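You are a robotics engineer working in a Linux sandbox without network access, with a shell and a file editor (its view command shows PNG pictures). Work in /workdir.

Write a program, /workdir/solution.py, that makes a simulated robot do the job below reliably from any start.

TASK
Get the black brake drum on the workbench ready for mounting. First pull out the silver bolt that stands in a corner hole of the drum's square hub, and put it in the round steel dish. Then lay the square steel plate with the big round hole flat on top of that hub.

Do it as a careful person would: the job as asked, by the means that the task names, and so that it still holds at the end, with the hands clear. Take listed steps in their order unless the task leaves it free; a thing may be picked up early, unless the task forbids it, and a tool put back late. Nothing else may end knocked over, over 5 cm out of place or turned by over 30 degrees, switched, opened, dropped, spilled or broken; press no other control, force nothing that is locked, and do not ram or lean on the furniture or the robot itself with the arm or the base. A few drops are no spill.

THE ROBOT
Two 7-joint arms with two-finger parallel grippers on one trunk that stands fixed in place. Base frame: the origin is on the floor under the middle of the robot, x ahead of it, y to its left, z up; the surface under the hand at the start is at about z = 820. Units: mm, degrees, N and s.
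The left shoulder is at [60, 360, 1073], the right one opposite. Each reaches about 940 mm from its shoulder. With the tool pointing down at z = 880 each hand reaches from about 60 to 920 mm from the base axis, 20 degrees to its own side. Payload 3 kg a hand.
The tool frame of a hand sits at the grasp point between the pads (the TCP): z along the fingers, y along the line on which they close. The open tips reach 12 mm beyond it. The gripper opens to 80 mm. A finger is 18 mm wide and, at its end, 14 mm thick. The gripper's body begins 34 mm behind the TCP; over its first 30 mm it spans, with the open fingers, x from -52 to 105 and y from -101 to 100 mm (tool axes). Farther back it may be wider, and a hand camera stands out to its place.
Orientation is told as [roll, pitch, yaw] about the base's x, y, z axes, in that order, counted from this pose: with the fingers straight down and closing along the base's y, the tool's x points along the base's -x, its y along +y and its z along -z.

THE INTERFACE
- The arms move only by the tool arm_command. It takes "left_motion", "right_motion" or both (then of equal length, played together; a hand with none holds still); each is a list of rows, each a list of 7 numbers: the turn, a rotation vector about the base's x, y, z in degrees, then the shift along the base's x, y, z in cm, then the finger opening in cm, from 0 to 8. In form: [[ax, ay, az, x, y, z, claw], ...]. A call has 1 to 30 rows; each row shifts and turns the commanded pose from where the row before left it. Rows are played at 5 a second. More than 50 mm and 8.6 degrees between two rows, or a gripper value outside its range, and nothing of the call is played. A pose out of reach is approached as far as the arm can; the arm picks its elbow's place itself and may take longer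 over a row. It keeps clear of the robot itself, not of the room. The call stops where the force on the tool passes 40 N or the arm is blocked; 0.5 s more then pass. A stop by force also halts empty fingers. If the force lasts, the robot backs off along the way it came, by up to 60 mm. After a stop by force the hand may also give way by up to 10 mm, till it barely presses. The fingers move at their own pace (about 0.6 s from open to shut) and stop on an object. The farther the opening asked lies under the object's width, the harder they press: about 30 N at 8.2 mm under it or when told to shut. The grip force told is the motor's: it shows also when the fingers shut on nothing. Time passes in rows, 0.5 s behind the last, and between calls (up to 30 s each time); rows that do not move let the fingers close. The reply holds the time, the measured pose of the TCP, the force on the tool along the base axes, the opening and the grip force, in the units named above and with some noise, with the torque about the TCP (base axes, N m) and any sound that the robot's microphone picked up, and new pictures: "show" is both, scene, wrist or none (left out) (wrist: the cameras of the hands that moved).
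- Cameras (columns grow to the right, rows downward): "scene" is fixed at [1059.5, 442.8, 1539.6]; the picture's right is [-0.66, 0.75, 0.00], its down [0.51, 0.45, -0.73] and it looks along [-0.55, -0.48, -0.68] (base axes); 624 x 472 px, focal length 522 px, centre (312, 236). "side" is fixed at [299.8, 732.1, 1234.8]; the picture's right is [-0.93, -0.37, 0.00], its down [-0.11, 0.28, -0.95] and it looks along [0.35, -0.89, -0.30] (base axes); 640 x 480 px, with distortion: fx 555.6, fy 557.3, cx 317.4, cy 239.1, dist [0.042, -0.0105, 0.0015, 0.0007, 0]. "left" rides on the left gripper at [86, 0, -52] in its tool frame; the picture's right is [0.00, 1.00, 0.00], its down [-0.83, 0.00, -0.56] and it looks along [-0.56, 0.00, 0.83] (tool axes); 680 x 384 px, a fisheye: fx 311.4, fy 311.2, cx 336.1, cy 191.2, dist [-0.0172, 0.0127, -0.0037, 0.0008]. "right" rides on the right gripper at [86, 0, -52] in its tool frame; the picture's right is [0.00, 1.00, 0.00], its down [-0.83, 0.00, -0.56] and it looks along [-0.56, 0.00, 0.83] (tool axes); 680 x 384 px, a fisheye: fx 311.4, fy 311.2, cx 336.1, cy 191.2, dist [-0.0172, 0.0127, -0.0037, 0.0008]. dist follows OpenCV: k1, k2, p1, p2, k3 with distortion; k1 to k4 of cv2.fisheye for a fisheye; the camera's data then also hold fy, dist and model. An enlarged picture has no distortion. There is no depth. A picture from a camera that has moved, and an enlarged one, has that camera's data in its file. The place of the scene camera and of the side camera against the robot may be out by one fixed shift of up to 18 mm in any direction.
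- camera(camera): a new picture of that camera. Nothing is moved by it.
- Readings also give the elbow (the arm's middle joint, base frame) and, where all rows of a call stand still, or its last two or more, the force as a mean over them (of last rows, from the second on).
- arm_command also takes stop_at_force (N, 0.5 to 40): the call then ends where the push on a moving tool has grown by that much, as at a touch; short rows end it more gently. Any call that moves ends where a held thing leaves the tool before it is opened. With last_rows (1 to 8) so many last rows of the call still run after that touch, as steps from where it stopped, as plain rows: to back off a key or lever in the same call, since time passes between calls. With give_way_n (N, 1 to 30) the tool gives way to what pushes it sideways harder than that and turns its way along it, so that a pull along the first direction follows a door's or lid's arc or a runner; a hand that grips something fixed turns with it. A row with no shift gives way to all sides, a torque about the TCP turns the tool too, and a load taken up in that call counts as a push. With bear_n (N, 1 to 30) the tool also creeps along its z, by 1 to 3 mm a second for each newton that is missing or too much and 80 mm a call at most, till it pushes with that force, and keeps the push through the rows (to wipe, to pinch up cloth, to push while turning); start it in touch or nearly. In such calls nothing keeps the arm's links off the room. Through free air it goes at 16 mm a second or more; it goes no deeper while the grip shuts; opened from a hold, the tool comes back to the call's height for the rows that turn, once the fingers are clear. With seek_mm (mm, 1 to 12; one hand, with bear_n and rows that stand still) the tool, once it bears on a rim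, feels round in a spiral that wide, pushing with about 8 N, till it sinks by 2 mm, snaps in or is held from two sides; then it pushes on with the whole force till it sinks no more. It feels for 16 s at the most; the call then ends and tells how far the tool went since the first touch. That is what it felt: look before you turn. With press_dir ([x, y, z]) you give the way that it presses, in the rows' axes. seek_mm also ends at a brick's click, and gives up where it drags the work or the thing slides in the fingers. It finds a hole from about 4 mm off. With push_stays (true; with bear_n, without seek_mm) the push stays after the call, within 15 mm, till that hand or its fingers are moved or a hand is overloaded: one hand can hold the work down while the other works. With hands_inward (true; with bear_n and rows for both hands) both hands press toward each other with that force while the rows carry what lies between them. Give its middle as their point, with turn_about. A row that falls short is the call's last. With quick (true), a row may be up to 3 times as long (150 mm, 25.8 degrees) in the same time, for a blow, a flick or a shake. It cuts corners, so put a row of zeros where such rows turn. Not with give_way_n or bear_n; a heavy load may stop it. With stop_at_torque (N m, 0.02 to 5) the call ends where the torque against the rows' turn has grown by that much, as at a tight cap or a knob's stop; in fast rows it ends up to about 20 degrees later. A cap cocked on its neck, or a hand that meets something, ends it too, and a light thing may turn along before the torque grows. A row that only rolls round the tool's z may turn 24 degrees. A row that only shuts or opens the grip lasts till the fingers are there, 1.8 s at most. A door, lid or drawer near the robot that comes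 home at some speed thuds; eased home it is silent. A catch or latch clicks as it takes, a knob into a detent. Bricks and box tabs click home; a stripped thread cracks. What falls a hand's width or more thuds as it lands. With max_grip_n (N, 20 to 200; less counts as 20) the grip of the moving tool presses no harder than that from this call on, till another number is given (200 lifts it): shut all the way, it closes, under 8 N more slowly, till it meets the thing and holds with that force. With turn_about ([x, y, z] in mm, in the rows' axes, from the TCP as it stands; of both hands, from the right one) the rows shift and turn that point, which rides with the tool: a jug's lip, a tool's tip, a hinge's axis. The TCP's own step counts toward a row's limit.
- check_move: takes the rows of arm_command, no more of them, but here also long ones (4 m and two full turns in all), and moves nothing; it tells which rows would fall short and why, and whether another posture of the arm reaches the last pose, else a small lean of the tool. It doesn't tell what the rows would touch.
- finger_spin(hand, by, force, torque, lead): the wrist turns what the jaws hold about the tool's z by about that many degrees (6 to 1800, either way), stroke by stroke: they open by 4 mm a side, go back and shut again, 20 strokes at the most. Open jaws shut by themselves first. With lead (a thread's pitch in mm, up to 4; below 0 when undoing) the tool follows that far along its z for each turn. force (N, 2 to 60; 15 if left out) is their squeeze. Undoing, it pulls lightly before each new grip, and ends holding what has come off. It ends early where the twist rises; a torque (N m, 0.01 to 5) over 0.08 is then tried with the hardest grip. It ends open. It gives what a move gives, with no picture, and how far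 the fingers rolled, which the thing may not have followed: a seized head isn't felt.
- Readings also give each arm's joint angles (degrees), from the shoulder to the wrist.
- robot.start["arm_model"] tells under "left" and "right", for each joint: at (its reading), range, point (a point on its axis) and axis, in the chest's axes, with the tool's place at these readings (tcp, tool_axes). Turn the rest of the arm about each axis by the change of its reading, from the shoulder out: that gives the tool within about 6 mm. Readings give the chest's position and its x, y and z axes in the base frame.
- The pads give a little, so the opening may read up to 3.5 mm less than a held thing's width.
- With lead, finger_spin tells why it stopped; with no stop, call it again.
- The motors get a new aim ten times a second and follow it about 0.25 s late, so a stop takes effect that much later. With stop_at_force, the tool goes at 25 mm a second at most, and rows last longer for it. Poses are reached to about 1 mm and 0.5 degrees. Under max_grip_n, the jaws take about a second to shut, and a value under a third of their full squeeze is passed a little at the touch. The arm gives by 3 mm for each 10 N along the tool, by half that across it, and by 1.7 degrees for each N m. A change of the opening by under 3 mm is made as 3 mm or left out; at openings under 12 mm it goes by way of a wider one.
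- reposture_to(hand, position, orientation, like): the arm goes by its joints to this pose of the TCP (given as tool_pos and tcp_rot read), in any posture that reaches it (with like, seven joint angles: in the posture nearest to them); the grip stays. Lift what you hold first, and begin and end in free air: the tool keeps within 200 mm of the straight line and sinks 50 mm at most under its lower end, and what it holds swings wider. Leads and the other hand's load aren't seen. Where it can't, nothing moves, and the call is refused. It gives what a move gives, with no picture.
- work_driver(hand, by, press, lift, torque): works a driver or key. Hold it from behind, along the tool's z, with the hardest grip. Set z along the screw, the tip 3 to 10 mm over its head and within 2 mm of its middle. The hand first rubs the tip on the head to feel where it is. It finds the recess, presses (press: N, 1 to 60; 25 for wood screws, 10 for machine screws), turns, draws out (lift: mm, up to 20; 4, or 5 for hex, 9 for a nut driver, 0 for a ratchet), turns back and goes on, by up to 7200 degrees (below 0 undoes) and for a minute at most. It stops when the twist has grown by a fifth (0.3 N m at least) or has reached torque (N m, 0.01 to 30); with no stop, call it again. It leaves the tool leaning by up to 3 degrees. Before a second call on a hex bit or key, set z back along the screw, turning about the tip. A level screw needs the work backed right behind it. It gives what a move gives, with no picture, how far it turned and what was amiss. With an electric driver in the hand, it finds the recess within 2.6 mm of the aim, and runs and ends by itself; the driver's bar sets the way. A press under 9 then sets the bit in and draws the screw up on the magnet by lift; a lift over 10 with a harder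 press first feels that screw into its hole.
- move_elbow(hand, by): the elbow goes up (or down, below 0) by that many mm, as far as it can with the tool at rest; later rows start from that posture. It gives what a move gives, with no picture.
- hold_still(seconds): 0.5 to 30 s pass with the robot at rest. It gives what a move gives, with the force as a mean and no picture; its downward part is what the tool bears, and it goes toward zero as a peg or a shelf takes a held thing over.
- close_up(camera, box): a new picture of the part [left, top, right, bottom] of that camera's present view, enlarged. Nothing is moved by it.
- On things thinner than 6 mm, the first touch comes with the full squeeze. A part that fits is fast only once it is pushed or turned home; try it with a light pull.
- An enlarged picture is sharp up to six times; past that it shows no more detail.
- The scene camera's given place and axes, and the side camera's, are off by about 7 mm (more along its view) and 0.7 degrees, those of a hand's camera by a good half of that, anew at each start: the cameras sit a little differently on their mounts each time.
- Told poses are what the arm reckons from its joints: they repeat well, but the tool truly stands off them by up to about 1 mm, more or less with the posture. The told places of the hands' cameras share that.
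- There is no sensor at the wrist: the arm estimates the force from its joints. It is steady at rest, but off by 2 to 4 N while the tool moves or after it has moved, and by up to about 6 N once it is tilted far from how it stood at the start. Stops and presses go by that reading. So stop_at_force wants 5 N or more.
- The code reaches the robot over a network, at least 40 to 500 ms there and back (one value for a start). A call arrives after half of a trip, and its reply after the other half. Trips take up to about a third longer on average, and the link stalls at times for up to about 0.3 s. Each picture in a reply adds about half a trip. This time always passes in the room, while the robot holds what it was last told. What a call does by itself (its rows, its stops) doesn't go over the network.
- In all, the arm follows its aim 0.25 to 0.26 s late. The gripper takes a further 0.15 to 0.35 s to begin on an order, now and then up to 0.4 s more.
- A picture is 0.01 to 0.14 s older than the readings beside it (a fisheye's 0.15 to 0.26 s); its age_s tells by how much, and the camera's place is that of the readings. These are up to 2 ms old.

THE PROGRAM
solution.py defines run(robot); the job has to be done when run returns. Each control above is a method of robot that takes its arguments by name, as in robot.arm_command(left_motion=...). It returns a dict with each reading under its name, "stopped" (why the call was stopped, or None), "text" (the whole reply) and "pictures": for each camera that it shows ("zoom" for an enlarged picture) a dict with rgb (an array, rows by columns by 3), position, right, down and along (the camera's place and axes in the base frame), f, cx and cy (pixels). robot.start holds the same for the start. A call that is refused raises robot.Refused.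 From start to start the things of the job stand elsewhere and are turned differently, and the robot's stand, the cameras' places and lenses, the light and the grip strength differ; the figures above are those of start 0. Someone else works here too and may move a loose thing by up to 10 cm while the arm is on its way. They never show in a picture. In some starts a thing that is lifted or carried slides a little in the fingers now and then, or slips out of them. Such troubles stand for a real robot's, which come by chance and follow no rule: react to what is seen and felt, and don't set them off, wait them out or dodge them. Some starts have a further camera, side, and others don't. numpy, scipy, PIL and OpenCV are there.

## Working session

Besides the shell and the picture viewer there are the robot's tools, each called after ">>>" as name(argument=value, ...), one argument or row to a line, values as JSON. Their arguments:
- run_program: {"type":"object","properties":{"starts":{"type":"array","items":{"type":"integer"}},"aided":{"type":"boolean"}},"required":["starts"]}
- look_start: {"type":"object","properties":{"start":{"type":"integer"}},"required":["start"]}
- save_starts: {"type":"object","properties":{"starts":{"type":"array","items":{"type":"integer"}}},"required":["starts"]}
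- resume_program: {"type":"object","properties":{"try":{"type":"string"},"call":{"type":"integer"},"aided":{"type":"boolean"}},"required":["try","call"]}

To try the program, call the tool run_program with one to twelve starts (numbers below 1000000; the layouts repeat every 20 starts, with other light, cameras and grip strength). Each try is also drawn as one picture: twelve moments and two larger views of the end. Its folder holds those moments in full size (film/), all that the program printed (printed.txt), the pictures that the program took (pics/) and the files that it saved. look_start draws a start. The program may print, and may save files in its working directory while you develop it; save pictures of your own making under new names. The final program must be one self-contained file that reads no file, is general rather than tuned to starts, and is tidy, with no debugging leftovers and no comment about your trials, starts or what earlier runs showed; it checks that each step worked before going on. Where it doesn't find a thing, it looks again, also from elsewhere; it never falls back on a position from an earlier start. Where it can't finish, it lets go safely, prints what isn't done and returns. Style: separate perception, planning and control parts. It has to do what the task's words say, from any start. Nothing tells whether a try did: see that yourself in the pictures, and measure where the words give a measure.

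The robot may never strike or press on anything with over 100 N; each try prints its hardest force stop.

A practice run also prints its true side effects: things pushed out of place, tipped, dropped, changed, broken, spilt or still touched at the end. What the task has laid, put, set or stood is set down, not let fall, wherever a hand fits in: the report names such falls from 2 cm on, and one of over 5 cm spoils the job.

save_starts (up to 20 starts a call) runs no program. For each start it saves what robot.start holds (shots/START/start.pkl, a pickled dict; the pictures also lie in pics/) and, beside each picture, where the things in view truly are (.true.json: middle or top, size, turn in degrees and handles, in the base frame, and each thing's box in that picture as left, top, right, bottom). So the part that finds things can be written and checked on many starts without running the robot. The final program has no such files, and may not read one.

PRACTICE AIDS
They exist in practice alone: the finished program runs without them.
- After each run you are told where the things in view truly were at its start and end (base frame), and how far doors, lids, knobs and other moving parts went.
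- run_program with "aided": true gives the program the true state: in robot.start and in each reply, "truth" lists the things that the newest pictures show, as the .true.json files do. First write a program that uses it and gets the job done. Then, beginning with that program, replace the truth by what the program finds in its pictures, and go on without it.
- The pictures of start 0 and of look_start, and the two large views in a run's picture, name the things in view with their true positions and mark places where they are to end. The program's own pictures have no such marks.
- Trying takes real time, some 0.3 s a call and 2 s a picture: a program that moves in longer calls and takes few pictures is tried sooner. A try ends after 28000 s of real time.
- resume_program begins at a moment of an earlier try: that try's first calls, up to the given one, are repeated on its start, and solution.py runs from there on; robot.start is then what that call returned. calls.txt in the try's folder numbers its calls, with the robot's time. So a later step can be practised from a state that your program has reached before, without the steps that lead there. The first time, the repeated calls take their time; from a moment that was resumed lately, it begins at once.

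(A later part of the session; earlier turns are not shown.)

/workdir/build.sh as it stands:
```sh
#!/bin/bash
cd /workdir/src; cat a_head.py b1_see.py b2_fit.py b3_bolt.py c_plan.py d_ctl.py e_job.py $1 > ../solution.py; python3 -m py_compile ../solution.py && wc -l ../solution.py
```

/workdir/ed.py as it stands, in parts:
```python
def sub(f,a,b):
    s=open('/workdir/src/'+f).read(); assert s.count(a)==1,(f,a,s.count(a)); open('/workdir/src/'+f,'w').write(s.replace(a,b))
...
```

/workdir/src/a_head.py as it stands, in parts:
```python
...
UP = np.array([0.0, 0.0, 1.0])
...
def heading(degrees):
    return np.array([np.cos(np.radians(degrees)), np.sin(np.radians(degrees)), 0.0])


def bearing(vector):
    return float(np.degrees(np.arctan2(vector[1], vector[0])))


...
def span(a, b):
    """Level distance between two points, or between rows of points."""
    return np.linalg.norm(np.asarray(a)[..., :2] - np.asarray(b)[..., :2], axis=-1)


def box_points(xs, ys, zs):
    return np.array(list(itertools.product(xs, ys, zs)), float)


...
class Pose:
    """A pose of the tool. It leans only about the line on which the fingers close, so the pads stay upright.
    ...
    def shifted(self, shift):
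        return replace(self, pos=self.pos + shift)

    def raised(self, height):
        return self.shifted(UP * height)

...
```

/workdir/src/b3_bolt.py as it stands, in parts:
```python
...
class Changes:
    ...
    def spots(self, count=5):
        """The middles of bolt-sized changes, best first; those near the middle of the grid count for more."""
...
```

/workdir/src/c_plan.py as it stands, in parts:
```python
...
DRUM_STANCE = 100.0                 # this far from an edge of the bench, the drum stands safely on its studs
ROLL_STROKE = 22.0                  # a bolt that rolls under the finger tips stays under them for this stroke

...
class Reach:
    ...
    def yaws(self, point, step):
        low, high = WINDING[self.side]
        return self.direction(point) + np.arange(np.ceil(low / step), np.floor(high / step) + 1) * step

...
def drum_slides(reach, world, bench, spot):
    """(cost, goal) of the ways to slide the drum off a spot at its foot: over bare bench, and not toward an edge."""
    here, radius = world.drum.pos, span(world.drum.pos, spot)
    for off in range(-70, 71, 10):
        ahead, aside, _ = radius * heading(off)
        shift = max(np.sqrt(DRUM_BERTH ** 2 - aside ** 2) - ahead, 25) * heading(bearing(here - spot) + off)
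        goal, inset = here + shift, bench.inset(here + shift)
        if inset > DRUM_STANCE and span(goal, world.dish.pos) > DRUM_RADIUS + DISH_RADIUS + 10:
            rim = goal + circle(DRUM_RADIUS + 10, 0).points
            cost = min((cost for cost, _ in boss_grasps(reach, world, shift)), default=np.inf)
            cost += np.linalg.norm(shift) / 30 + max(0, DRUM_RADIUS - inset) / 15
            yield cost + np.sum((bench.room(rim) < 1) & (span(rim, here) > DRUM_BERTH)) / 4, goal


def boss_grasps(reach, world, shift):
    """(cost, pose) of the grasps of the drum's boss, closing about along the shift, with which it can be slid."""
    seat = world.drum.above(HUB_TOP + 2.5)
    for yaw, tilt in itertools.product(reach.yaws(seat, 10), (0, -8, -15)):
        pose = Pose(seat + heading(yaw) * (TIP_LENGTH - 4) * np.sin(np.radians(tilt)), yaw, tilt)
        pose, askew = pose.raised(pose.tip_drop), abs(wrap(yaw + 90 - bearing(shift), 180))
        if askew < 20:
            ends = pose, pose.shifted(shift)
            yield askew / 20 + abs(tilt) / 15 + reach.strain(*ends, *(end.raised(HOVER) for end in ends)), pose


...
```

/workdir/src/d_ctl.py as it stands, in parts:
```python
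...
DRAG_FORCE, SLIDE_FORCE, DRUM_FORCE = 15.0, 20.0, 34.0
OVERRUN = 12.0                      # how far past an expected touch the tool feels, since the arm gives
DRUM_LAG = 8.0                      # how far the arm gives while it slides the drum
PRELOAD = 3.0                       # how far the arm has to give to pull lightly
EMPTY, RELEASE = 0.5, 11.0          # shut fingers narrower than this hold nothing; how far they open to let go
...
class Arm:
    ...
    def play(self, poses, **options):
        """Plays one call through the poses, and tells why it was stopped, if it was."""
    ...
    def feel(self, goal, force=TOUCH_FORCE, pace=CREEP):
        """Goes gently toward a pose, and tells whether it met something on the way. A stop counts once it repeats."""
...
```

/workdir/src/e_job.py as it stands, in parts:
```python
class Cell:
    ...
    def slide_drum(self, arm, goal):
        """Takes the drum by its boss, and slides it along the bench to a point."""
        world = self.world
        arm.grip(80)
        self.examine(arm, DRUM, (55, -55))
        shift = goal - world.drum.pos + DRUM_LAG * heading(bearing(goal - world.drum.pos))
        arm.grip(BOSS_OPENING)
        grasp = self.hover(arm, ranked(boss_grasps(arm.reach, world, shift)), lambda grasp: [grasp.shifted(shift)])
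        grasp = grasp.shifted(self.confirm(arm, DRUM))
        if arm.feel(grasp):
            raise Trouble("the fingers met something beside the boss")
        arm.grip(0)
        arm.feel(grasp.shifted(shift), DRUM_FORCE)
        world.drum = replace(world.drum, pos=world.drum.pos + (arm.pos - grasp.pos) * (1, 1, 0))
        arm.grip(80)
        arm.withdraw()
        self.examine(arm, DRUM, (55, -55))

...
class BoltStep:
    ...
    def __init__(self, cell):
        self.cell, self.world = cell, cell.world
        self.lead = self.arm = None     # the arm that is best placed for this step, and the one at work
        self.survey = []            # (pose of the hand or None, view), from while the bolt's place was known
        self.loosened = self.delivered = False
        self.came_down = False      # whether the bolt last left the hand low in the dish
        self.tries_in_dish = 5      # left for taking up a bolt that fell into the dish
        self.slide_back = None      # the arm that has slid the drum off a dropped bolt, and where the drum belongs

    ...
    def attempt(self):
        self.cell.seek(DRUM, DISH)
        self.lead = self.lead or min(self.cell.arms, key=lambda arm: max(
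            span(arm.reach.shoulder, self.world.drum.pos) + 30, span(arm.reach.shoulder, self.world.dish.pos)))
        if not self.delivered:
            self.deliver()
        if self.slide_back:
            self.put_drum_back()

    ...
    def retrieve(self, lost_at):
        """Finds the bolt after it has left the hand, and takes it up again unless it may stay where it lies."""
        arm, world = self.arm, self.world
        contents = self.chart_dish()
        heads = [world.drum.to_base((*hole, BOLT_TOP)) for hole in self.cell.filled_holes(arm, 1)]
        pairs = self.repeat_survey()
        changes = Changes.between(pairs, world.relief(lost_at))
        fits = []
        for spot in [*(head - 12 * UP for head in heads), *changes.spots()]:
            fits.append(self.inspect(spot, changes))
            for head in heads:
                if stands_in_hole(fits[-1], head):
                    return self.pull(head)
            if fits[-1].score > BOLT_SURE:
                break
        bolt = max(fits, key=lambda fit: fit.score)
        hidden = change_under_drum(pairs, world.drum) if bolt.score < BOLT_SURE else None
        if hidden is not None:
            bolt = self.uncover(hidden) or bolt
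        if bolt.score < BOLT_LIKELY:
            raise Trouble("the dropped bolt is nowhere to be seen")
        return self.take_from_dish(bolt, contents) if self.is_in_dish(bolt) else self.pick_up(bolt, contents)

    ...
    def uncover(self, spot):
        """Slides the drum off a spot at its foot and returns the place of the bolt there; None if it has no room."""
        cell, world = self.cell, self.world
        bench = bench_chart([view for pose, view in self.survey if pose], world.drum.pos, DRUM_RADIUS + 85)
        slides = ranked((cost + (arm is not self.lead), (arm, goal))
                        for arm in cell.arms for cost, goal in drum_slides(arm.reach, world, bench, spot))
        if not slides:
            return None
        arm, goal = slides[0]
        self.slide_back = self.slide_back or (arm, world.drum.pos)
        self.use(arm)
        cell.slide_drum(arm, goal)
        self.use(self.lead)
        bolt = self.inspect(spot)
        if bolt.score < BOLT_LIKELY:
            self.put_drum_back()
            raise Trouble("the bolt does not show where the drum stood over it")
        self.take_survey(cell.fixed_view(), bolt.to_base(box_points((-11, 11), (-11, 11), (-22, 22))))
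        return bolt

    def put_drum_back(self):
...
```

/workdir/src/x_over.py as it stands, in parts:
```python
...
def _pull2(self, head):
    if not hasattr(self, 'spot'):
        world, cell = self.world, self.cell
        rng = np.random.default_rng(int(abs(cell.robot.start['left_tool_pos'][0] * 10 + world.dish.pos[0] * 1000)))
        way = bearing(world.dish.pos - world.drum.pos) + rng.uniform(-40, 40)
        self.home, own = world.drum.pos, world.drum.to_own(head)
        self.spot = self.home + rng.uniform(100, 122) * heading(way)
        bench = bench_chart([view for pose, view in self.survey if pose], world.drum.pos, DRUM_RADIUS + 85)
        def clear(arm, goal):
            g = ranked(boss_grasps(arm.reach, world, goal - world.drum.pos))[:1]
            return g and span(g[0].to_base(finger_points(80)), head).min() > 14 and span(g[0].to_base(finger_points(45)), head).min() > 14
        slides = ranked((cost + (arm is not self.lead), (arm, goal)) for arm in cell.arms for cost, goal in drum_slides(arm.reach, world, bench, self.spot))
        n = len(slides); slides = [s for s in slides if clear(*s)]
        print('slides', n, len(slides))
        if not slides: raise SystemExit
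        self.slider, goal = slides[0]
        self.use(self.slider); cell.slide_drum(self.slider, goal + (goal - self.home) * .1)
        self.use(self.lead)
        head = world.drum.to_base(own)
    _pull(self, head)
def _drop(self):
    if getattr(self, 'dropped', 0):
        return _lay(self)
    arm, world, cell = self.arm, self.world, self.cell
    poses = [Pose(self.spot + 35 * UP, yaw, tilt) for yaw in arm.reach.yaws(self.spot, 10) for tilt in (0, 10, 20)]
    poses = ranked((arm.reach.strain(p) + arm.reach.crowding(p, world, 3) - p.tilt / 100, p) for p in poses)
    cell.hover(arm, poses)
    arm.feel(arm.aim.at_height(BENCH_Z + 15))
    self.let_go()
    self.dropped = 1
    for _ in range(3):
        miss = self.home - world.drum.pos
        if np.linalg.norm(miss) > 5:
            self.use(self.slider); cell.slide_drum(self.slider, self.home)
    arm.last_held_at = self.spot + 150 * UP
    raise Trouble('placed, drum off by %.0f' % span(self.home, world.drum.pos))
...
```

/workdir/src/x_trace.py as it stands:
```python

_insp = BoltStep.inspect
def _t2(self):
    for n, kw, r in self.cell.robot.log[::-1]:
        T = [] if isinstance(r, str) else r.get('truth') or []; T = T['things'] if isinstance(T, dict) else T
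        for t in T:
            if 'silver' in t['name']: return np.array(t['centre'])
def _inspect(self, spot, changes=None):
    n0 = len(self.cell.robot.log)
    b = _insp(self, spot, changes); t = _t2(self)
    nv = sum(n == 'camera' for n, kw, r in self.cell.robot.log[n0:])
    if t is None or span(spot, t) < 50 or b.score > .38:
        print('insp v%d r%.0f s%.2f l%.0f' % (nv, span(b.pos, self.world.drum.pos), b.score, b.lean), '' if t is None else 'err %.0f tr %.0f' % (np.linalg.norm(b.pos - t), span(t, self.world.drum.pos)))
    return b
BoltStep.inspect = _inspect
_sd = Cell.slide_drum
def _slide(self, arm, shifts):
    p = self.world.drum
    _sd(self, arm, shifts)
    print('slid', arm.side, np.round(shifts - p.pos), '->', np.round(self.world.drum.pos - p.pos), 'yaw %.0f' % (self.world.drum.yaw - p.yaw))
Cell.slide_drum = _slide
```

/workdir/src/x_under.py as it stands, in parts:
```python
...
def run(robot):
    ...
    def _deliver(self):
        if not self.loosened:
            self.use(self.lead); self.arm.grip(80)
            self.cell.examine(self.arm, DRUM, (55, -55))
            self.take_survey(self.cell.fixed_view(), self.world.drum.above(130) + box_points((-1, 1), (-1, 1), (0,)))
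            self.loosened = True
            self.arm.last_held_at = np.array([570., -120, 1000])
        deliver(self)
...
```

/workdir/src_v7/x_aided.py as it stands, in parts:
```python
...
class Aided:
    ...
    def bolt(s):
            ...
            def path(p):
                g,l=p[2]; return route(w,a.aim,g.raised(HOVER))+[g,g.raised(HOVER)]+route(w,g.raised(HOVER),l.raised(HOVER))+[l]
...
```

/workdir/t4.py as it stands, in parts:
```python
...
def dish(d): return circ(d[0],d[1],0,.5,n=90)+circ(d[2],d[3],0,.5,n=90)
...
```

```bash
cd /workdir && cat > /tmp/e9.py <<'EOF'
import sys; sys.path.insert(0,'/workdir')
from ed import *
sub('d_ctl.py','''DRUM_LAG = 8.0                      # how far the arm gives while it slides the drum
''','')
sub('c_plan.py','''ROLL_STROKE = ''','''DRUM_LAG = 6.0                      # how far the arm gives while it slides the drum
ROLL_STROKE = ''')
sub('c_plan.py','boss_grasps(reach, world, shift)), default','boss_grasps(reach, world, drum_stroke(world, goal))), default')
sub('c_plan.py','''def boss_grasps(''','''def drum_stroke(world, goal):
    """The shift of the hand that brings the drum to a point."""
    return goal - world.drum.pos + DRUM_LAG * heading(bearing(goal - world.drum.pos))


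def boss_grasps(''')
sub('e_job.py','''        shift = goal - world.drum.pos + DRUM_LAG * heading(bearing(goal - world.drum.pos))
''','''        shift = drum_stroke(world, goal)
''')
sub('e_job.py','''"""Takes the drum by its boss, and slides it along the bench to a point."""''','''"""Takes the drum by its boss, eases some of its weight, and slides it along the bench to a point."""''')
sub('e_job.py','''        arm.feel(grasp.shifted(shift), DRUM_FORCE)
''','''        arm.play([grasp.raised(1.5 * PRELOAD)])
        arm.feel(arm.aim.shifted(shift), DRUM_FORCE)
''')
sub('e_job.py','''        self.lead = self.lead or min(self.cell.arms, key=lambda arm: max(
            span(arm.reach.shoulder, self.world.drum.pos) + 30, span(arm.reach.shoulder, self.world.dish.pos)))
''','''        if not self.loosened:
            self.lead = min(self.cell.arms, key=lambda arm: max(
                span(arm.reach.shoulder, self.world.drum.pos) + 30, span(arm.reach.shoulder, self.world.dish.pos)))
''')
sub('e_job.py','''        self.loosened = self.delivered = False
''','''        self.blind_spots = []       # where the bolt lay loose in those views, and would not show as a change
        self.loosened = self.delivered = False
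''')
sub('e_job.py','''for head in heads), *changes.spots()]:''','''for head in heads), *self.blind_spots, *changes.spots()]:''')
sub('e_job.py','''box_points((-11, 11), (-11, 11), (-22, 22))))
''','''box_points((-11, 11), (-11, 11), (-22, 22))))
        self.blind_spots = [bolt.pos]
''')
s=open('/workdir/src/x_over.py').read()
s=s.replace("poses = [Pose(self.spot + 35 * UP, yaw, tilt) for yaw in arm.reach.yaws(self.spot, 10) for tilt in (0, 10, 20)]","poses = [Pose(self.spot + 35 * UP, yaw, tilt) for yaw in arm.reach.yaws(self.spot, 10) for tilt in (0, 10, 20, 30)]")
s=s.replace("(goal - self.home) * .1","(goal - self.home) * .2")
open('/workdir/src/x_over.py','w').write(s)
EOF
python3 /tmp/e9.py; ./build.sh "x_trace.py x_over.py x_dev.py"; awk 'length>120' src/[a-e]*.py
```

```text
2197 ../solution.py
```

>>> run_program(
  starts=[30,32,38,23,21,25,27,29,34,35,36,37],
  aided=true,
)

```text
start 30: the program ran to its end; ended at 808 s after 429 calls; force stops 2, the hardest at 40 N; side effects: none; picture: runs/061_start30/film.png
truly, at the start (base frame, mm): silver flange bolt middle [464.0, 419.0, 939.0], turned 79.0 degrees; steel parts dish middle [315.0, 85.0, 841.0], turned -8.0 degrees; steel setting plate middle [321.0, 652.0, 825.0], turned 61.0 degrees; right brake drum middle [422.0, 394.0, 888.0], turned 79.0 degrees; nut middle [329.0, 56.0, 838.0], turned 27.0 degrees; nut middle [318.0, 97.0, 838.0], turned 57.0 degrees; nut middle [286.0, 71.0, 838.0], turned -3.0 degrees; washer middle [350.0, 103.0, 835.0], turned -13.0 degrees; washer middle [294.0, 119.0, 835.0], turned -13.0 degrees
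truly, at the end (base frame, mm): silver flange bolt middle [339.0, 77.0, 842.0], turned -115.0 degrees; steel parts dish middle [315.0, 85.0, 841.0], turned -8.0 degrees; steel setting plate middle [420.0, 395.0, 947.0], turned 83.0 degrees; right brake drum middle [420.0, 394.0, 888.0], turned 81.0 degrees
[27 43s] slides 15 11
[53 101s] slid left [-72  59   0.] -> [-72  57   0.] yaw 4
[107 221s] slid left [ 72 -57   0.] -> [ 70 -52   0.] yaw -4
[132 273s] slid left [ 2 -5  0.] -> [ 0 -4  0.] yaw 1
[132 273s] Trouble: placed, drum off by 1.
[177 351s] insp v4 r133 s0.30 l80 err 11 tr 121
[243 471s] hidden (array([417., 264., 828.]), 'r 132')
[269 526s] slid left [81 27  0.] -> [81 25  0.] yaw -0
[281 546s] insp v4 r166 s0.70 l70 err 2 tr 167
[354 671s] insp v9 r381 s0.53 l80 err 1 tr 381
[381 736s] slid left [-81 -25   0.] -> [-82 -27   0.] yaw 2

start 32: the program ran to its end; ended at 674 s after 412 calls; force stops 0; side effects: none; picture: runs/061_start32/film.png
truly, at the start (base frame, mm): silver flange bolt middle [697.0, -85.0, 939.0], turned -166.0 degrees; steel parts dish middle [451.0, -344.0, 841.0], turned 99.0 degrees; steel setting plate middle [559.0, 365.0, 825.0], turned 43.0 degrees; right brake drum middle [738.0, -113.0, 888.0], turned -166.0 degrees; sponge middle [710.0, 230.0, 836.0]; nut middle [475.0, -322.0, 838.0], turned 134.0 degrees; nut middle [473.0, -368.0, 838.0], turned 104.0 degrees; nut middle [439.0, -345.0, 838.0], turned 164.0 degrees; washer middle [423.0, -316.0, 835.0], turned 94.0 degrees
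truly, at the end (base frame, mm): silver flange bolt middle [484.0, -346.0, 842.0], turned -120.0 degrees; steel parts dish middle [451.0, -344.0, 841.0], turned 99.0 degrees; steel setting plate middle [737.0, -107.0, 947.0], turned 31.0 degrees; right brake drum middle [737.0, -108.0, 888.0], turned -155.0 degrees; washer middle [425.0, -374.0, 835.0], turned 94.0 degrees; nut middle [439.0, -345.0, 838.0], turned 164.0 degrees; nut middle [473.0, -368.0, 838.0], turned 104.0 degrees; washer middle [423.0, -316.0, 835.0], turned 94.0 degrees; nut middle [475.0, -322.0, 838.0], turned 134.0 degrees
[28 39s] slides 20 15
[53 84s] slid right [59 43  0.] -> [59 40  0.] yaw 8
[103 178s] slid right [-59 -40   0.] -> [-59 -39   0.] yaw 3
[103 178s] Trouble: placed, drum off by 1.
[186 287s] insp v9 r128 s0.35 l170 err 15 tr 119
[221 344s] hidden (array([ 645., -199.,  828.]), 'r 128')
[246 389s] slid right [25 48  0.] -> [27 48  0.] yaw 0
[258 404s] insp v4 r172 s0.74 l80 err 1 tr 172
[315 493s] insp v4 r398 s0.67 l80 err 1 tr 399
[341 545s] slid right [-27 -48   0.] -> [-29 -44   0.] yaw -0
[361 579s] Trouble: the plate is not seen in its place.

start 38: the program ran to its end; ended at 802 s after 494 calls; force stops 0; side effects: none; picture: runs/061_start38/film.png
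truly, at the start (base frame, mm): silver flange bolt middle [810.0, -191.0, 939.0], turned 163.0 degrees; steel parts dish middle [489.0, 60.0, 841.0], turned 29.0 degrees; steel setting plate middle [835.0, 247.0, 825.0], turned 113.0 degrees; right brake drum middle [830.0, -236.0, 888.0], turned 163.0 degrees; washer middle [506.0, 96.0, 835.0], turned 24.0 degrees; nut middle [484.0, 71.0, 838.0], turned 94.0 degrees; washer middle [452.0, 75.0, 835.0], turned 24.0 degrees; nut middle [517.0, 45.0, 838.0], turned 64.0 degrees; nut middle [474.0, 32.0, 838.0], turned 34.0 degrees
truly, at the end (base frame, mm): silver flange bolt middle [513.0, 68.0, 842.0], turned -13.0 degrees; steel parts dish middle [489.0, 60.0, 841.0], turned 29.0 degrees; steel setting plate middle [833.0, -243.0, 947.0], turned 152.0 degrees; right brake drum middle [833.0, -243.0, 888.0], turned 152.0 degrees
[28 36s] slides 10 5
[53 85s] slid right [-15 -89   0.] -> [-13 -87   0.] yaw -2
[107 195s] slid right [13 87  0.] -> [14 79  0.] yaw 2
[131 236s] slid right [-1  8  0.] -> [-0  4  0.] yaw -0
[131 236s] Trouble: placed, drum off by 5.
[186 316s] insp v4 r128 s0.37 l60 err 21 tr 111
[194 332s] insp v2 r142 s0.41 l70 err 146 tr 111
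[206 343s] insp v4 r151 s0.42 l90 err 134 tr 111
[233 378s] hidden (array([ 784., -120.,  828.]), 'r 129')
[259 427s] slid right [ 35 -40   0.] -> [ 32 -34   0.] yaw -5
[271 442s] insp v4 r154 s0.64 l80 err 1 tr 154
[303 497s] Trouble: the right arm was stopped (stopped in row 16 (right hand): the held thing left the tool).
[359 579s] insp v4 r371 s0.63 l80 err 3 tr 372
[396 641s] insp v4 r489 s0.61 l80 err 1 tr 489
[421 686s] slid right [-33  34   0.] -> [-30  31   0.] yaw -6

start 23: the program ran to its end; ended at 1211 s after 734 calls; force stops 0; side effects: none; picture: runs/061_start23/film.png
truly, at the start (base frame, mm): silver flange bolt middle [725.0, 98.0, 939.0], turned 41.0 degrees; steel parts dish middle [610.0, -292.0, 841.0], turned 102.0 degrees; steel setting plate middle [892.0, 365.0, 825.0], turned -91.0 degrees; right brake drum middle [676.0, 105.0, 888.0], turned 41.0 degrees; nut middle [633.0, -269.0, 838.0], turned 137.0 degrees; washer middle [581.0, -265.0, 835.0], turned 97.0 degrees; nut middle [598.0, -293.0, 838.0], turned 167.0 degrees; nut middle [633.0, -315.0, 838.0], turned 107.0 degrees; washer middle [586.0, -323.0, 835.0], turned 97.0 degrees
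truly, at the end (base frame, mm): silver flange bolt middle [632.0, -241.0, 842.0], turned -98.0 degrees; steel parts dish middle [612.0, -291.0, 841.0], turned 104.0 degrees; steel setting plate middle [675.0, 118.0, 947.0], turned -156.0 degrees; right brake drum middle [675.0, 120.0, 888.0], turned 24.0 degrees
[28 41s] slides 8 4
[55 96s] slid left [84 48  0.] -> [83 43  0.] yaw -4
[58 103s] Trouble: the right arm has no way to where it is needed.
[137 245s] slid left [-83 -43   0.] -> [-84 -39   0.] yaw -4
[137 245s] Trouble: placed, drum off by 5.
[236 393s] insp v4 r125 s0.31 l110 err 111 tr 106
[249 418s] insp v4 r115 s0.34 l70 err 37 tr 106
[277 461s] hidden (array([696., -13., 828.]), 'r 123')
[303 518s] slid left [64 53  0.] -> [64 50  0.] yaw -4
[340 583s] slid left [-64 -50   0.] -> [-63 -42   0.] yaw -3
[340 583s] Trouble: the bolt does not show where the drum stood over it.
[470 779s] insp v9 r98 s0.29 l80 err 102 tr 113
[497 814s] hidden (array([624.,   1., 828.]), 'r 126')
[523 869s] slid left [22 49  0.] -> [20 41  0.] yaw -2
[535 887s] insp v4 r159 s0.65 l80 err 1 tr 158
[609 996s] insp v4 r403 s0.63 l80 err 2 tr 403
[633 1040s] slid left [-20 -41   0.] -> [-19 -38   0.] yaw -0
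[654 1077s] Trouble: the plate is not seen in its place.

start 21: the program ran to its end; ended at 166 s after 99 calls; force stops 0; side effects: none; picture: runs/061_start21/film.png
truly, at the start (base frame, mm): silver flange bolt middle [750.0, -296.0, 939.0], turned 159.0 degrees; steel parts dish middle [438.0, -69.0, 841.0], turned 86.0 degrees; steel setting plate middle [697.0, 173.0, 825.0], turned -58.0 degrees; right brake drum middle [767.0, -342.0, 888.0], turned 159.0 degrees; crumpled paper ball middle [671.0, -532.0, 846.0], turned -135.0 degrees; nut middle [466.0, -53.0, 838.0], turned 121.0 degrees; washer middle [417.0, -36.0, 835.0], turned 81.0 degrees
truly, at the end (base frame, mm): silver flange bolt middle [515.0, -352.0, 828.0], turned 107.0 degrees; steel parts dish middle [438.0, -69.0, 841.0], turned 86.0 degrees; steel setting plate middle [697.0, 173.0, 825.0], turned -58.0 degrees; right brake drum middle [767.0, -342.0, 888.0], turned 159.0 degrees
[28 39s] slides 12 7
[36 53s] Trouble: the right arm has no way to where it is needed.
[83 138s] Trouble: the right arm has no way to where it is needed.
[85 141s] Trouble: the right arm has no way to where it is needed.
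[86 142s] Trouble: the right arm has no way to where it is needed.
[87 143s] Trouble: the right arm has no way to where it is needed.
[88 144s] Trouble: the right arm has no way to where it is needed.
[89 145s] Trouble: the right arm has no way to where it is needed.
[97 163s] Not done: the bolt is not in the dish.
[97 163s] Not done: the plate does not lie flat on the hub.

start 25: the program ran to its end; ended at 817 s after 484 calls; force stops 0; side effects: none; picture: runs/061_start25/film.png
truly, at the start (base frame, mm): silver flange bolt middle [711.0, -111.0, 939.0], turned -138.0 degrees; steel parts dish middle [532.0, 21.0, 841.0], turned 123.0 degrees; steel setting plate middle [842.0, 377.0, 825.0], turned 160.0 degrees; right brake drum middle [759.0, -116.0, 888.0], turned -137.0 degrees; nut middle [544.0, 51.0, 838.0], turned 158.0 degrees; washer middle [495.0, 35.0, 835.0], turned 118.0 degrees; nut middle [521.0, 16.0, 838.0], turned -172.0 degrees; nut middle [561.0, 9.0, 838.0], turned 128.0 degrees; washer middle [520.0, -17.0, 835.0], turned 118.0 degrees
truly, at the end (base frame, mm): silver flange bolt middle [558.0, 35.0, 842.0], turned -61.0 degrees; steel parts dish middle [532.0, 21.0, 841.0], turned 123.0 degrees; steel setting plate middle [764.0, -123.0, 947.0], turned -141.0 degrees; right brake drum middle [764.0, -123.0, 888.0], turned -142.0 degrees
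[28 37s] slides 8 5
[54 91s] slid right [  52 -103    0.] -> [  51 -101    0.] yaw -4
[106 198s] slid right [-51 101   0.] -> [-47  96   0.] yaw 0
[130 239s] slid right [-4  5  0.] -> [-1  1  0.] yaw -0
[154 280s] slid right [-3  5  0.] -> [-0  0  0.] yaw -0
[154 280s] Trouble: placed, drum off by 5.
[293 484s] hidden (array([652., -78., 828.]), 'r 118')
[318 536s] slid right [ 25 -76   0.] -> [ 25 -75   0.] yaw 1
[330 552s] insp v4 r161 s0.73 l80 err 2 tr 160
[385 642s] insp v4 r325 s0.69 l80 err 1 tr 325
[410 693s] slid right [-25  75   0.] -> [-22  73   0.] yaw -1

start 27: the program ran to its end; ended at 576 s after 326 calls; force stops 0; side effects: none; picture: runs/061_start27/film.png
truly, at the start (base frame, mm): silver flange bolt middle [773.0, -121.0, 939.0], turned 134.0 degrees; steel parts dish middle [406.0, -182.0, 841.0], turned 83.0 degrees; steel setting plate middle [632.0, 107.0, 825.0], turned 38.0 degrees; right brake drum middle [770.0, -170.0, 888.0], turned 135.0 degrees; nut middle [420.0, -211.0, 838.0], turned 88.0 degrees; washer middle [373.0, -204.0, 835.0], turned 78.0 degrees; nut middle [394.0, -180.0, 838.0], turned 148.0 degrees; nut middle [435.0, -168.0, 838.0], turned 118.0 degrees; washer middle [387.0, -148.0, 835.0], turned 78.0 degrees
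truly, at the end (base frame, mm): silver flange bolt middle [419.0, -151.0, 842.0], turned 177.0 degrees; steel parts dish middle [406.0, -182.0, 841.0], turned 83.0 degrees; steel setting plate middle [776.0, -180.0, 947.0], turned -51.0 degrees; right brake drum middle [776.0, -180.0, 888.0], turned 130.0 degrees
[28 40s] slides 11 7
[53 89s] slid right [ 34 -77   0.] -> [ 32 -71   0.] yaw 0
[104 193s] slid right [-32  70   0.] -> [-31  68   0.] yaw -1
[104 193s] Trouble: placed, drum off by 3.
[160 276s] insp v9 r131 s0.60 l80 err 2 tr 131
[186 331s] slid right [ 29 -45   0.] -> [ 28 -40   0.] yaw -0
[198 347s] insp v4 r176 s0.75 l80 err 1 tr 176
[255 451s] insp v4 r385 s0.61 l90 err 1 tr 386
[279 500s] slid right [-28  40   0.] -> [-24  33   0.] yaw -4

start 29: the program ran to its end; ended at 698 s after 446 calls; force stops 0; side effects: none; picture: runs/061_start29/film.png
truly, at the start (base frame, mm): silver flange bolt middle [662.0, -101.0, 939.0], turned -152.0 degrees; steel parts dish middle [357.0, -103.0, 841.0], turned -92.0 degrees; steel setting plate middle [336.0, 136.0, 825.0], turned 94.0 degrees; right brake drum middle [708.0, -118.0, 888.0], turned -152.0 degrees; sponge middle [560.0, 180.0, 836.0]; yellow flange bolt middle [612.0, 315.0, 840.0], turned 21.0 degrees; yellow flange bolt middle [600.0, 350.0, 840.0], turned -16.0 degrees; yellow flange bolt middle [612.0, 385.0, 840.0], turned -53.0 degrees
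truly, at the end (base frame, mm): silver flange bolt middle [357.0, -71.0, 842.0], turned -9.0 degrees; steel parts dish middle [357.0, -103.0, 841.0], turned -92.0 degrees; steel setting plate middle [708.0, -121.0, 947.0], turned 33.0 degrees; right brake drum middle [708.0, -121.0, 888.0], turned -153.0 degrees
[28 35s] slides 16 11
[53 83s] slid right [ 41 -90   0.] -> [ 39 -83   0.] yaw 2
[105 182s] slid right [-38  83   0.] -> [-34  76   0.] yaw 2
[129 221s] slid right [-4  7  0.] -> [-4  5  0.] yaw -1
[129 221s] Trouble: placed, drum off by 2.
[199 318s] insp v9 r95 s0.33 l80 err 108 tr 104
[253 386s] insp v9 r71 s0.35 l80 err 113 tr 104
[265 403s] hidden (array([599., -70., 828.]), 'r 119')
[290 450s] slid right [66  5  0.] -> [62  8  0.] yaw -4
[302 465s] insp v4 r161 s0.75 l80 err 2 tr 160
[372 573s] insp v9 r416 s0.48 l80 err 2 tr 414
[397 623s] slid right [-62  -8   0.] -> [-62  -9   0.] yaw -0

start 34: the program ran to its end; ended at 705 s after 423 calls; force stops 0; side effects: none; picture: runs/061_start34/film.png
truly, at the start (base frame, mm): silver flange bolt middle [655.0, -207.0, 939.0], turned -43.0 degrees; steel parts dish middle [414.0, 1.0, 841.0], turned 123.0 degrees; steel setting plate middle [868.0, 416.0, 825.0], turned 122.0 degrees; right brake drum middle [656.0, -158.0, 888.0], turned -43.0 degrees; nut middle [426.0, 30.0, 838.0], turned 158.0 degrees; washer middle [377.0, 15.0, 835.0], turned 118.0 degrees; nut middle [443.0, -12.0, 838.0], turned 128.0 degrees; nut middle [403.0, -5.0, 838.0], turned -172.0 degrees; washer middle [402.0, -37.0, 835.0], turned 118.0 degrees
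truly, at the end (base frame, mm): silver flange bolt middle [439.0, 12.0, 842.0], turned -78.0 degrees; steel parts dish middle [414.0, 1.0, 841.0], turned 123.0 degrees; steel setting plate middle [652.0, -162.0, 947.0], turned 139.0 degrees; right brake drum middle [652.0, -160.0, 888.0], turned -49.0 degrees
[28 35s] slides 16 11
[54 89s] slid right [114   2   0.] -> [115   2   0.] yaw -3
[105 198s] slid right [-116   -1    0.] -> [-117   -0    0.] yaw -4
[105 198s] Trouble: placed, drum off by 1.
[146 252s] insp v4 r47 s0.27 l170 err 144 tr 100
[241 389s] insp v9 r95 s0.33 l80 err 107 tr 100
[241 389s] hidden (array([579., -75., 828.]), 'r 111')
[266 442s] slid right [ 79 -11   0.] -> [78 -9  0.] yaw -1
[278 457s] insp v4 r166 s0.74 l80 err 1 tr 165
[348 563s] insp v9 r344 s0.57 l80 err 2 tr 343
[373 615s] slid right [-78   9   0.] -> [-81   6   0.] yaw 1

start 35: the program ran to its end; ended at 674 s after 421 calls; force stops 0; side effects: none; picture: runs/061_start35/film.png
truly, at the start (base frame, mm): silver flange bolt middle [741.0, -143.0, 939.0], turned -131.0 degrees; steel parts dish middle [401.0, -35.0, 841.0], turned 2.0 degrees; steel setting plate middle [918.0, 337.0, 825.0], turned -152.0 degrees; right brake drum middle [791.0, -143.0, 888.0], turned -131.0 degrees; crumpled paper ball middle [671.0, -461.0, 846.0], turned -135.0 degrees; washer middle [432.0, -10.0, 835.0], turned -3.0 degrees; washer middle [374.0, -5.0, 835.0], turned -3.0 degrees; nut middle [402.0, -23.0, 838.0], turned 67.0 degrees; nut middle [420.0, -61.0, 838.0], turned 37.0 degrees; nut middle [375.0, -53.0, 838.0], turned 7.0 degrees
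truly, at the end (base frame, mm): silver flange bolt middle [422.0, -37.0, 842.0], turned -85.0 degrees; steel parts dish middle [401.0, -35.0, 841.0], turned 2.0 degrees; steel setting plate middle [792.0, -146.0, 947.0], turned -131.0 degrees; right brake drum middle [792.0, -145.0, 888.0], turned -125.0 degrees
[28 35s] slides 9 6
[53 85s] slid right [  10 -103    0.] -> [  10 -101    0.] yaw 3
[104 186s] slid right [-10 101   0.] -> [-9 99  0.] yaw 2
[104 186s] Trouble: placed, drum off by 1.
[160 261s] insp v9 r127 s0.33 l170 err 16 tr 117
[188 296s] insp v9 r70 s0.33 l80 err 108 tr 117
[227 346s] hidden (array([675., -83., 828.]), 'r 131')
[251 393s] slid right [ 39 -31   0.] -> [ 42 -28   0.] yaw 1
[263 408s] insp v4 r167 s0.75 l80 err 2 tr 167
[319 495s] insp v4 r432 s0.63 l70 err 2 tr 432
[344 541s] slid right [-42  28   0.] -> [-41  26   0.] yaw -0
[371 596s] Trouble: the left arm fell short by 10 mm.
[372 598s] Trouble: the left arm fell short by 11 mm.

start 36: the program ran to its end; ended at 733 s after 385 calls; force stops 0; side effects: none; picture: runs/061_start36/film.png
truly, at the start (base frame, mm): silver flange bolt middle [651.0, -98.0, 939.0], turned -124.0 degrees; steel parts dish middle [591.0, -362.0, 841.0], turned -111.0 degrees; steel setting plate middle [818.0, 323.0, 825.0], turned -132.0 degrees; right brake drum middle [699.0, -91.0, 888.0], turned -124.0 degrees; nut middle [560.0, -369.0, 838.0], turned -76.0 degrees; nut middle [584.0, -331.0, 838.0], turned -106.0 degrees; nut middle [602.0, -367.0, 838.0], turned -46.0 degrees; washer middle [629.0, -349.0, 835.0], turned -116.0 degrees; washer middle [601.0, -400.0, 835.0], turned -116.0 degrees; crumpled paper ball middle [706.0, -497.0, 846.0], turned -135.0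 degrees
truly, at the end (base frame, mm): silver flange bolt middle [564.0, -347.0, 842.0], turned 36.0 degrees; steel parts dish middle [591.0, -362.0, 841.0], turned -111.0 degrees; steel setting plate middle [697.0, -88.0, 947.0], turned -117.0 degrees; right brake drum middle [696.0, -88.0, 888.0], turned -124.0 degrees
[28 44s] slides 26 19
[54 106s] slid right [-22 103   0.] -> [-18  96   0.] yaw 1
[105 212s] slid right [ 18 -96   0.] -> [ 16 -94   0.] yaw -1
[105 212s] Trouble: placed, drum off by 3.
[213 397s] hidden (array([ 645., -191.,  828.]), 'r 113')
[239 459s] slid right [-17  76   0.] -> [-14  70   0.] yaw 1
[251 476s] insp v4 r161 s0.60 l80 err 1 tr 161
[310 589s] insp v4 r349 s0.75 l80 err 2 tr 347
[335 640s] slid right [ 14 -70   0.] -> [ 13 -68   0.] yaw -2

start 37: the program ran to its end; ended at 738 s after 399 calls; force stops 0; side effects: none; picture: runs/061_start37/film.png
truly, at the start (base frame, mm): silver flange bolt middle [526.0, 434.0, 939.0], turned 99.0 degrees; steel parts dish middle [444.0, 72.0, 841.0], turned -44.0 degrees; steel setting plate middle [333.0, 736.0, 825.0], turned -166.0 degrees; right brake drum middle [495.0, 396.0, 888.0], turned 99.0 degrees; washer middle [483.0, 66.0, 835.0], turned -49.0 degrees; nut middle [438.0, 40.0, 838.0], turned -9.0 degrees; nut middle [453.0, 80.0, 838.0], turned 21.0 degrees; washer middle [447.0, 111.0, 835.0], turned -49.0 degrees; nut middle [413.0, 78.0, 838.0], turned -39.0 degrees; crumpled paper ball middle [801.0, 98.0, 846.0], turned -90.0 degrees
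truly, at the end (base frame, mm): silver flange bolt middle [416.0, 57.0, 842.0], turned 51.0 degrees; steel parts dish middle [444.0, 72.0, 841.0], turned -44.0 degrees; steel setting plate middle [494.0, 395.0, 947.0], turned -88.0 degrees; right brake drum middle [494.0, 395.0, 888.0], turned 97.0 degrees
[29 46s] slides 15 9
[54 100s] slid left [88 29  0.] -> [89 26  0.] yaw -4
[106 215s] slid left [-89 -27   0.] -> [-91 -29   0.] yaw 2
[106 215s] Trouble: placed, drum off by 3.
[217 402s] insp v4 r144 s0.25 l100 err 40 tr 112
[231 430s] hidden (array([425., 291., 828.]), 'r 124')
[257 484s] slid left [64 19  0.] -> [60 19  0.] yaw -2
[269 504s] insp v4 r165 s0.86 l80 err 1 tr 166
[326 607s] insp v4 r382 s0.68 l80 err 2 tr 382
[351 659s] slid left [-60 -19   0.] -> [-60 -18   0.] yaw 2
```

```bash
cd /workdir; ls; wc -l src/*; cat build.sh
```

```text
D.pkl
I19.pkl
I21.pkl
R25.pkl
__pycache__
build.sh
ds.py
ed.py
geo.py
h.py
lg.py
mont.py
o.txt
pics
runs
shots
solution.py
src
src_v5
src_v6
src_v7
start0
t1.py
t10.py
t11.py
t12.py
t13.py
t14.py
t14_new.py
t15.py
t16.py
t17.py
t18.py
t19.py
t2.py
t20.py
t21.py
t22.py
t23.py
t24.py
t25.py
t26.py
t27.py
t28.py
t29.py
t3.py
t30.py
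t31.py
t32.py
t33.py
t4.py
t5.py
t6.py
t7.py
t8.py
t9.py
tab.py
v
v5_solution.py
v6_solution.py
v7_solution.py
x1.py
x2.py
xlib.py
   158 src/a_head.py
   176 src/b1_see.py
   232 src/b2_fit.py
   117 src/b3_bolt.py
   542 src/c_plan.py
   178 src/d_ctl.py
   691 src/e_job.py
   108 src/x_aided.py
    10 src/x_caught.py
    28 src/x_dev.py
     5 src/x_dev2.py
    30 src/x_drop.py
     1 src/x_few.py
    76 src/x_gather.py
     3 src/x_leave.py
     8 src/x_off.py
    54 src/x_over.py
    24 src/x_probe.py
   115 src/x_pull.py
    15 src/x_quiet.py
     9 src/x_resume.py
    30 src/x_rim.py
    22 src/x_score.py
    13 src/x_slow.py
    17 src/x_survey.py
    20 src/x_thread.py
    21 src/x_trace.py
    21 src/x_under.py
    20 src/x_unwind.py
    42 src/x_wall.py
  2786 total
#!/bin/bash
cd /workdir/src; cat a_head.py b1_see.py b2_fit.py b3_bolt.py c_plan.py d_ctl.py e_job.py $1 > ../solution.py; python3 -m py_compile ../solution.py && wc -l ../solution.py
```

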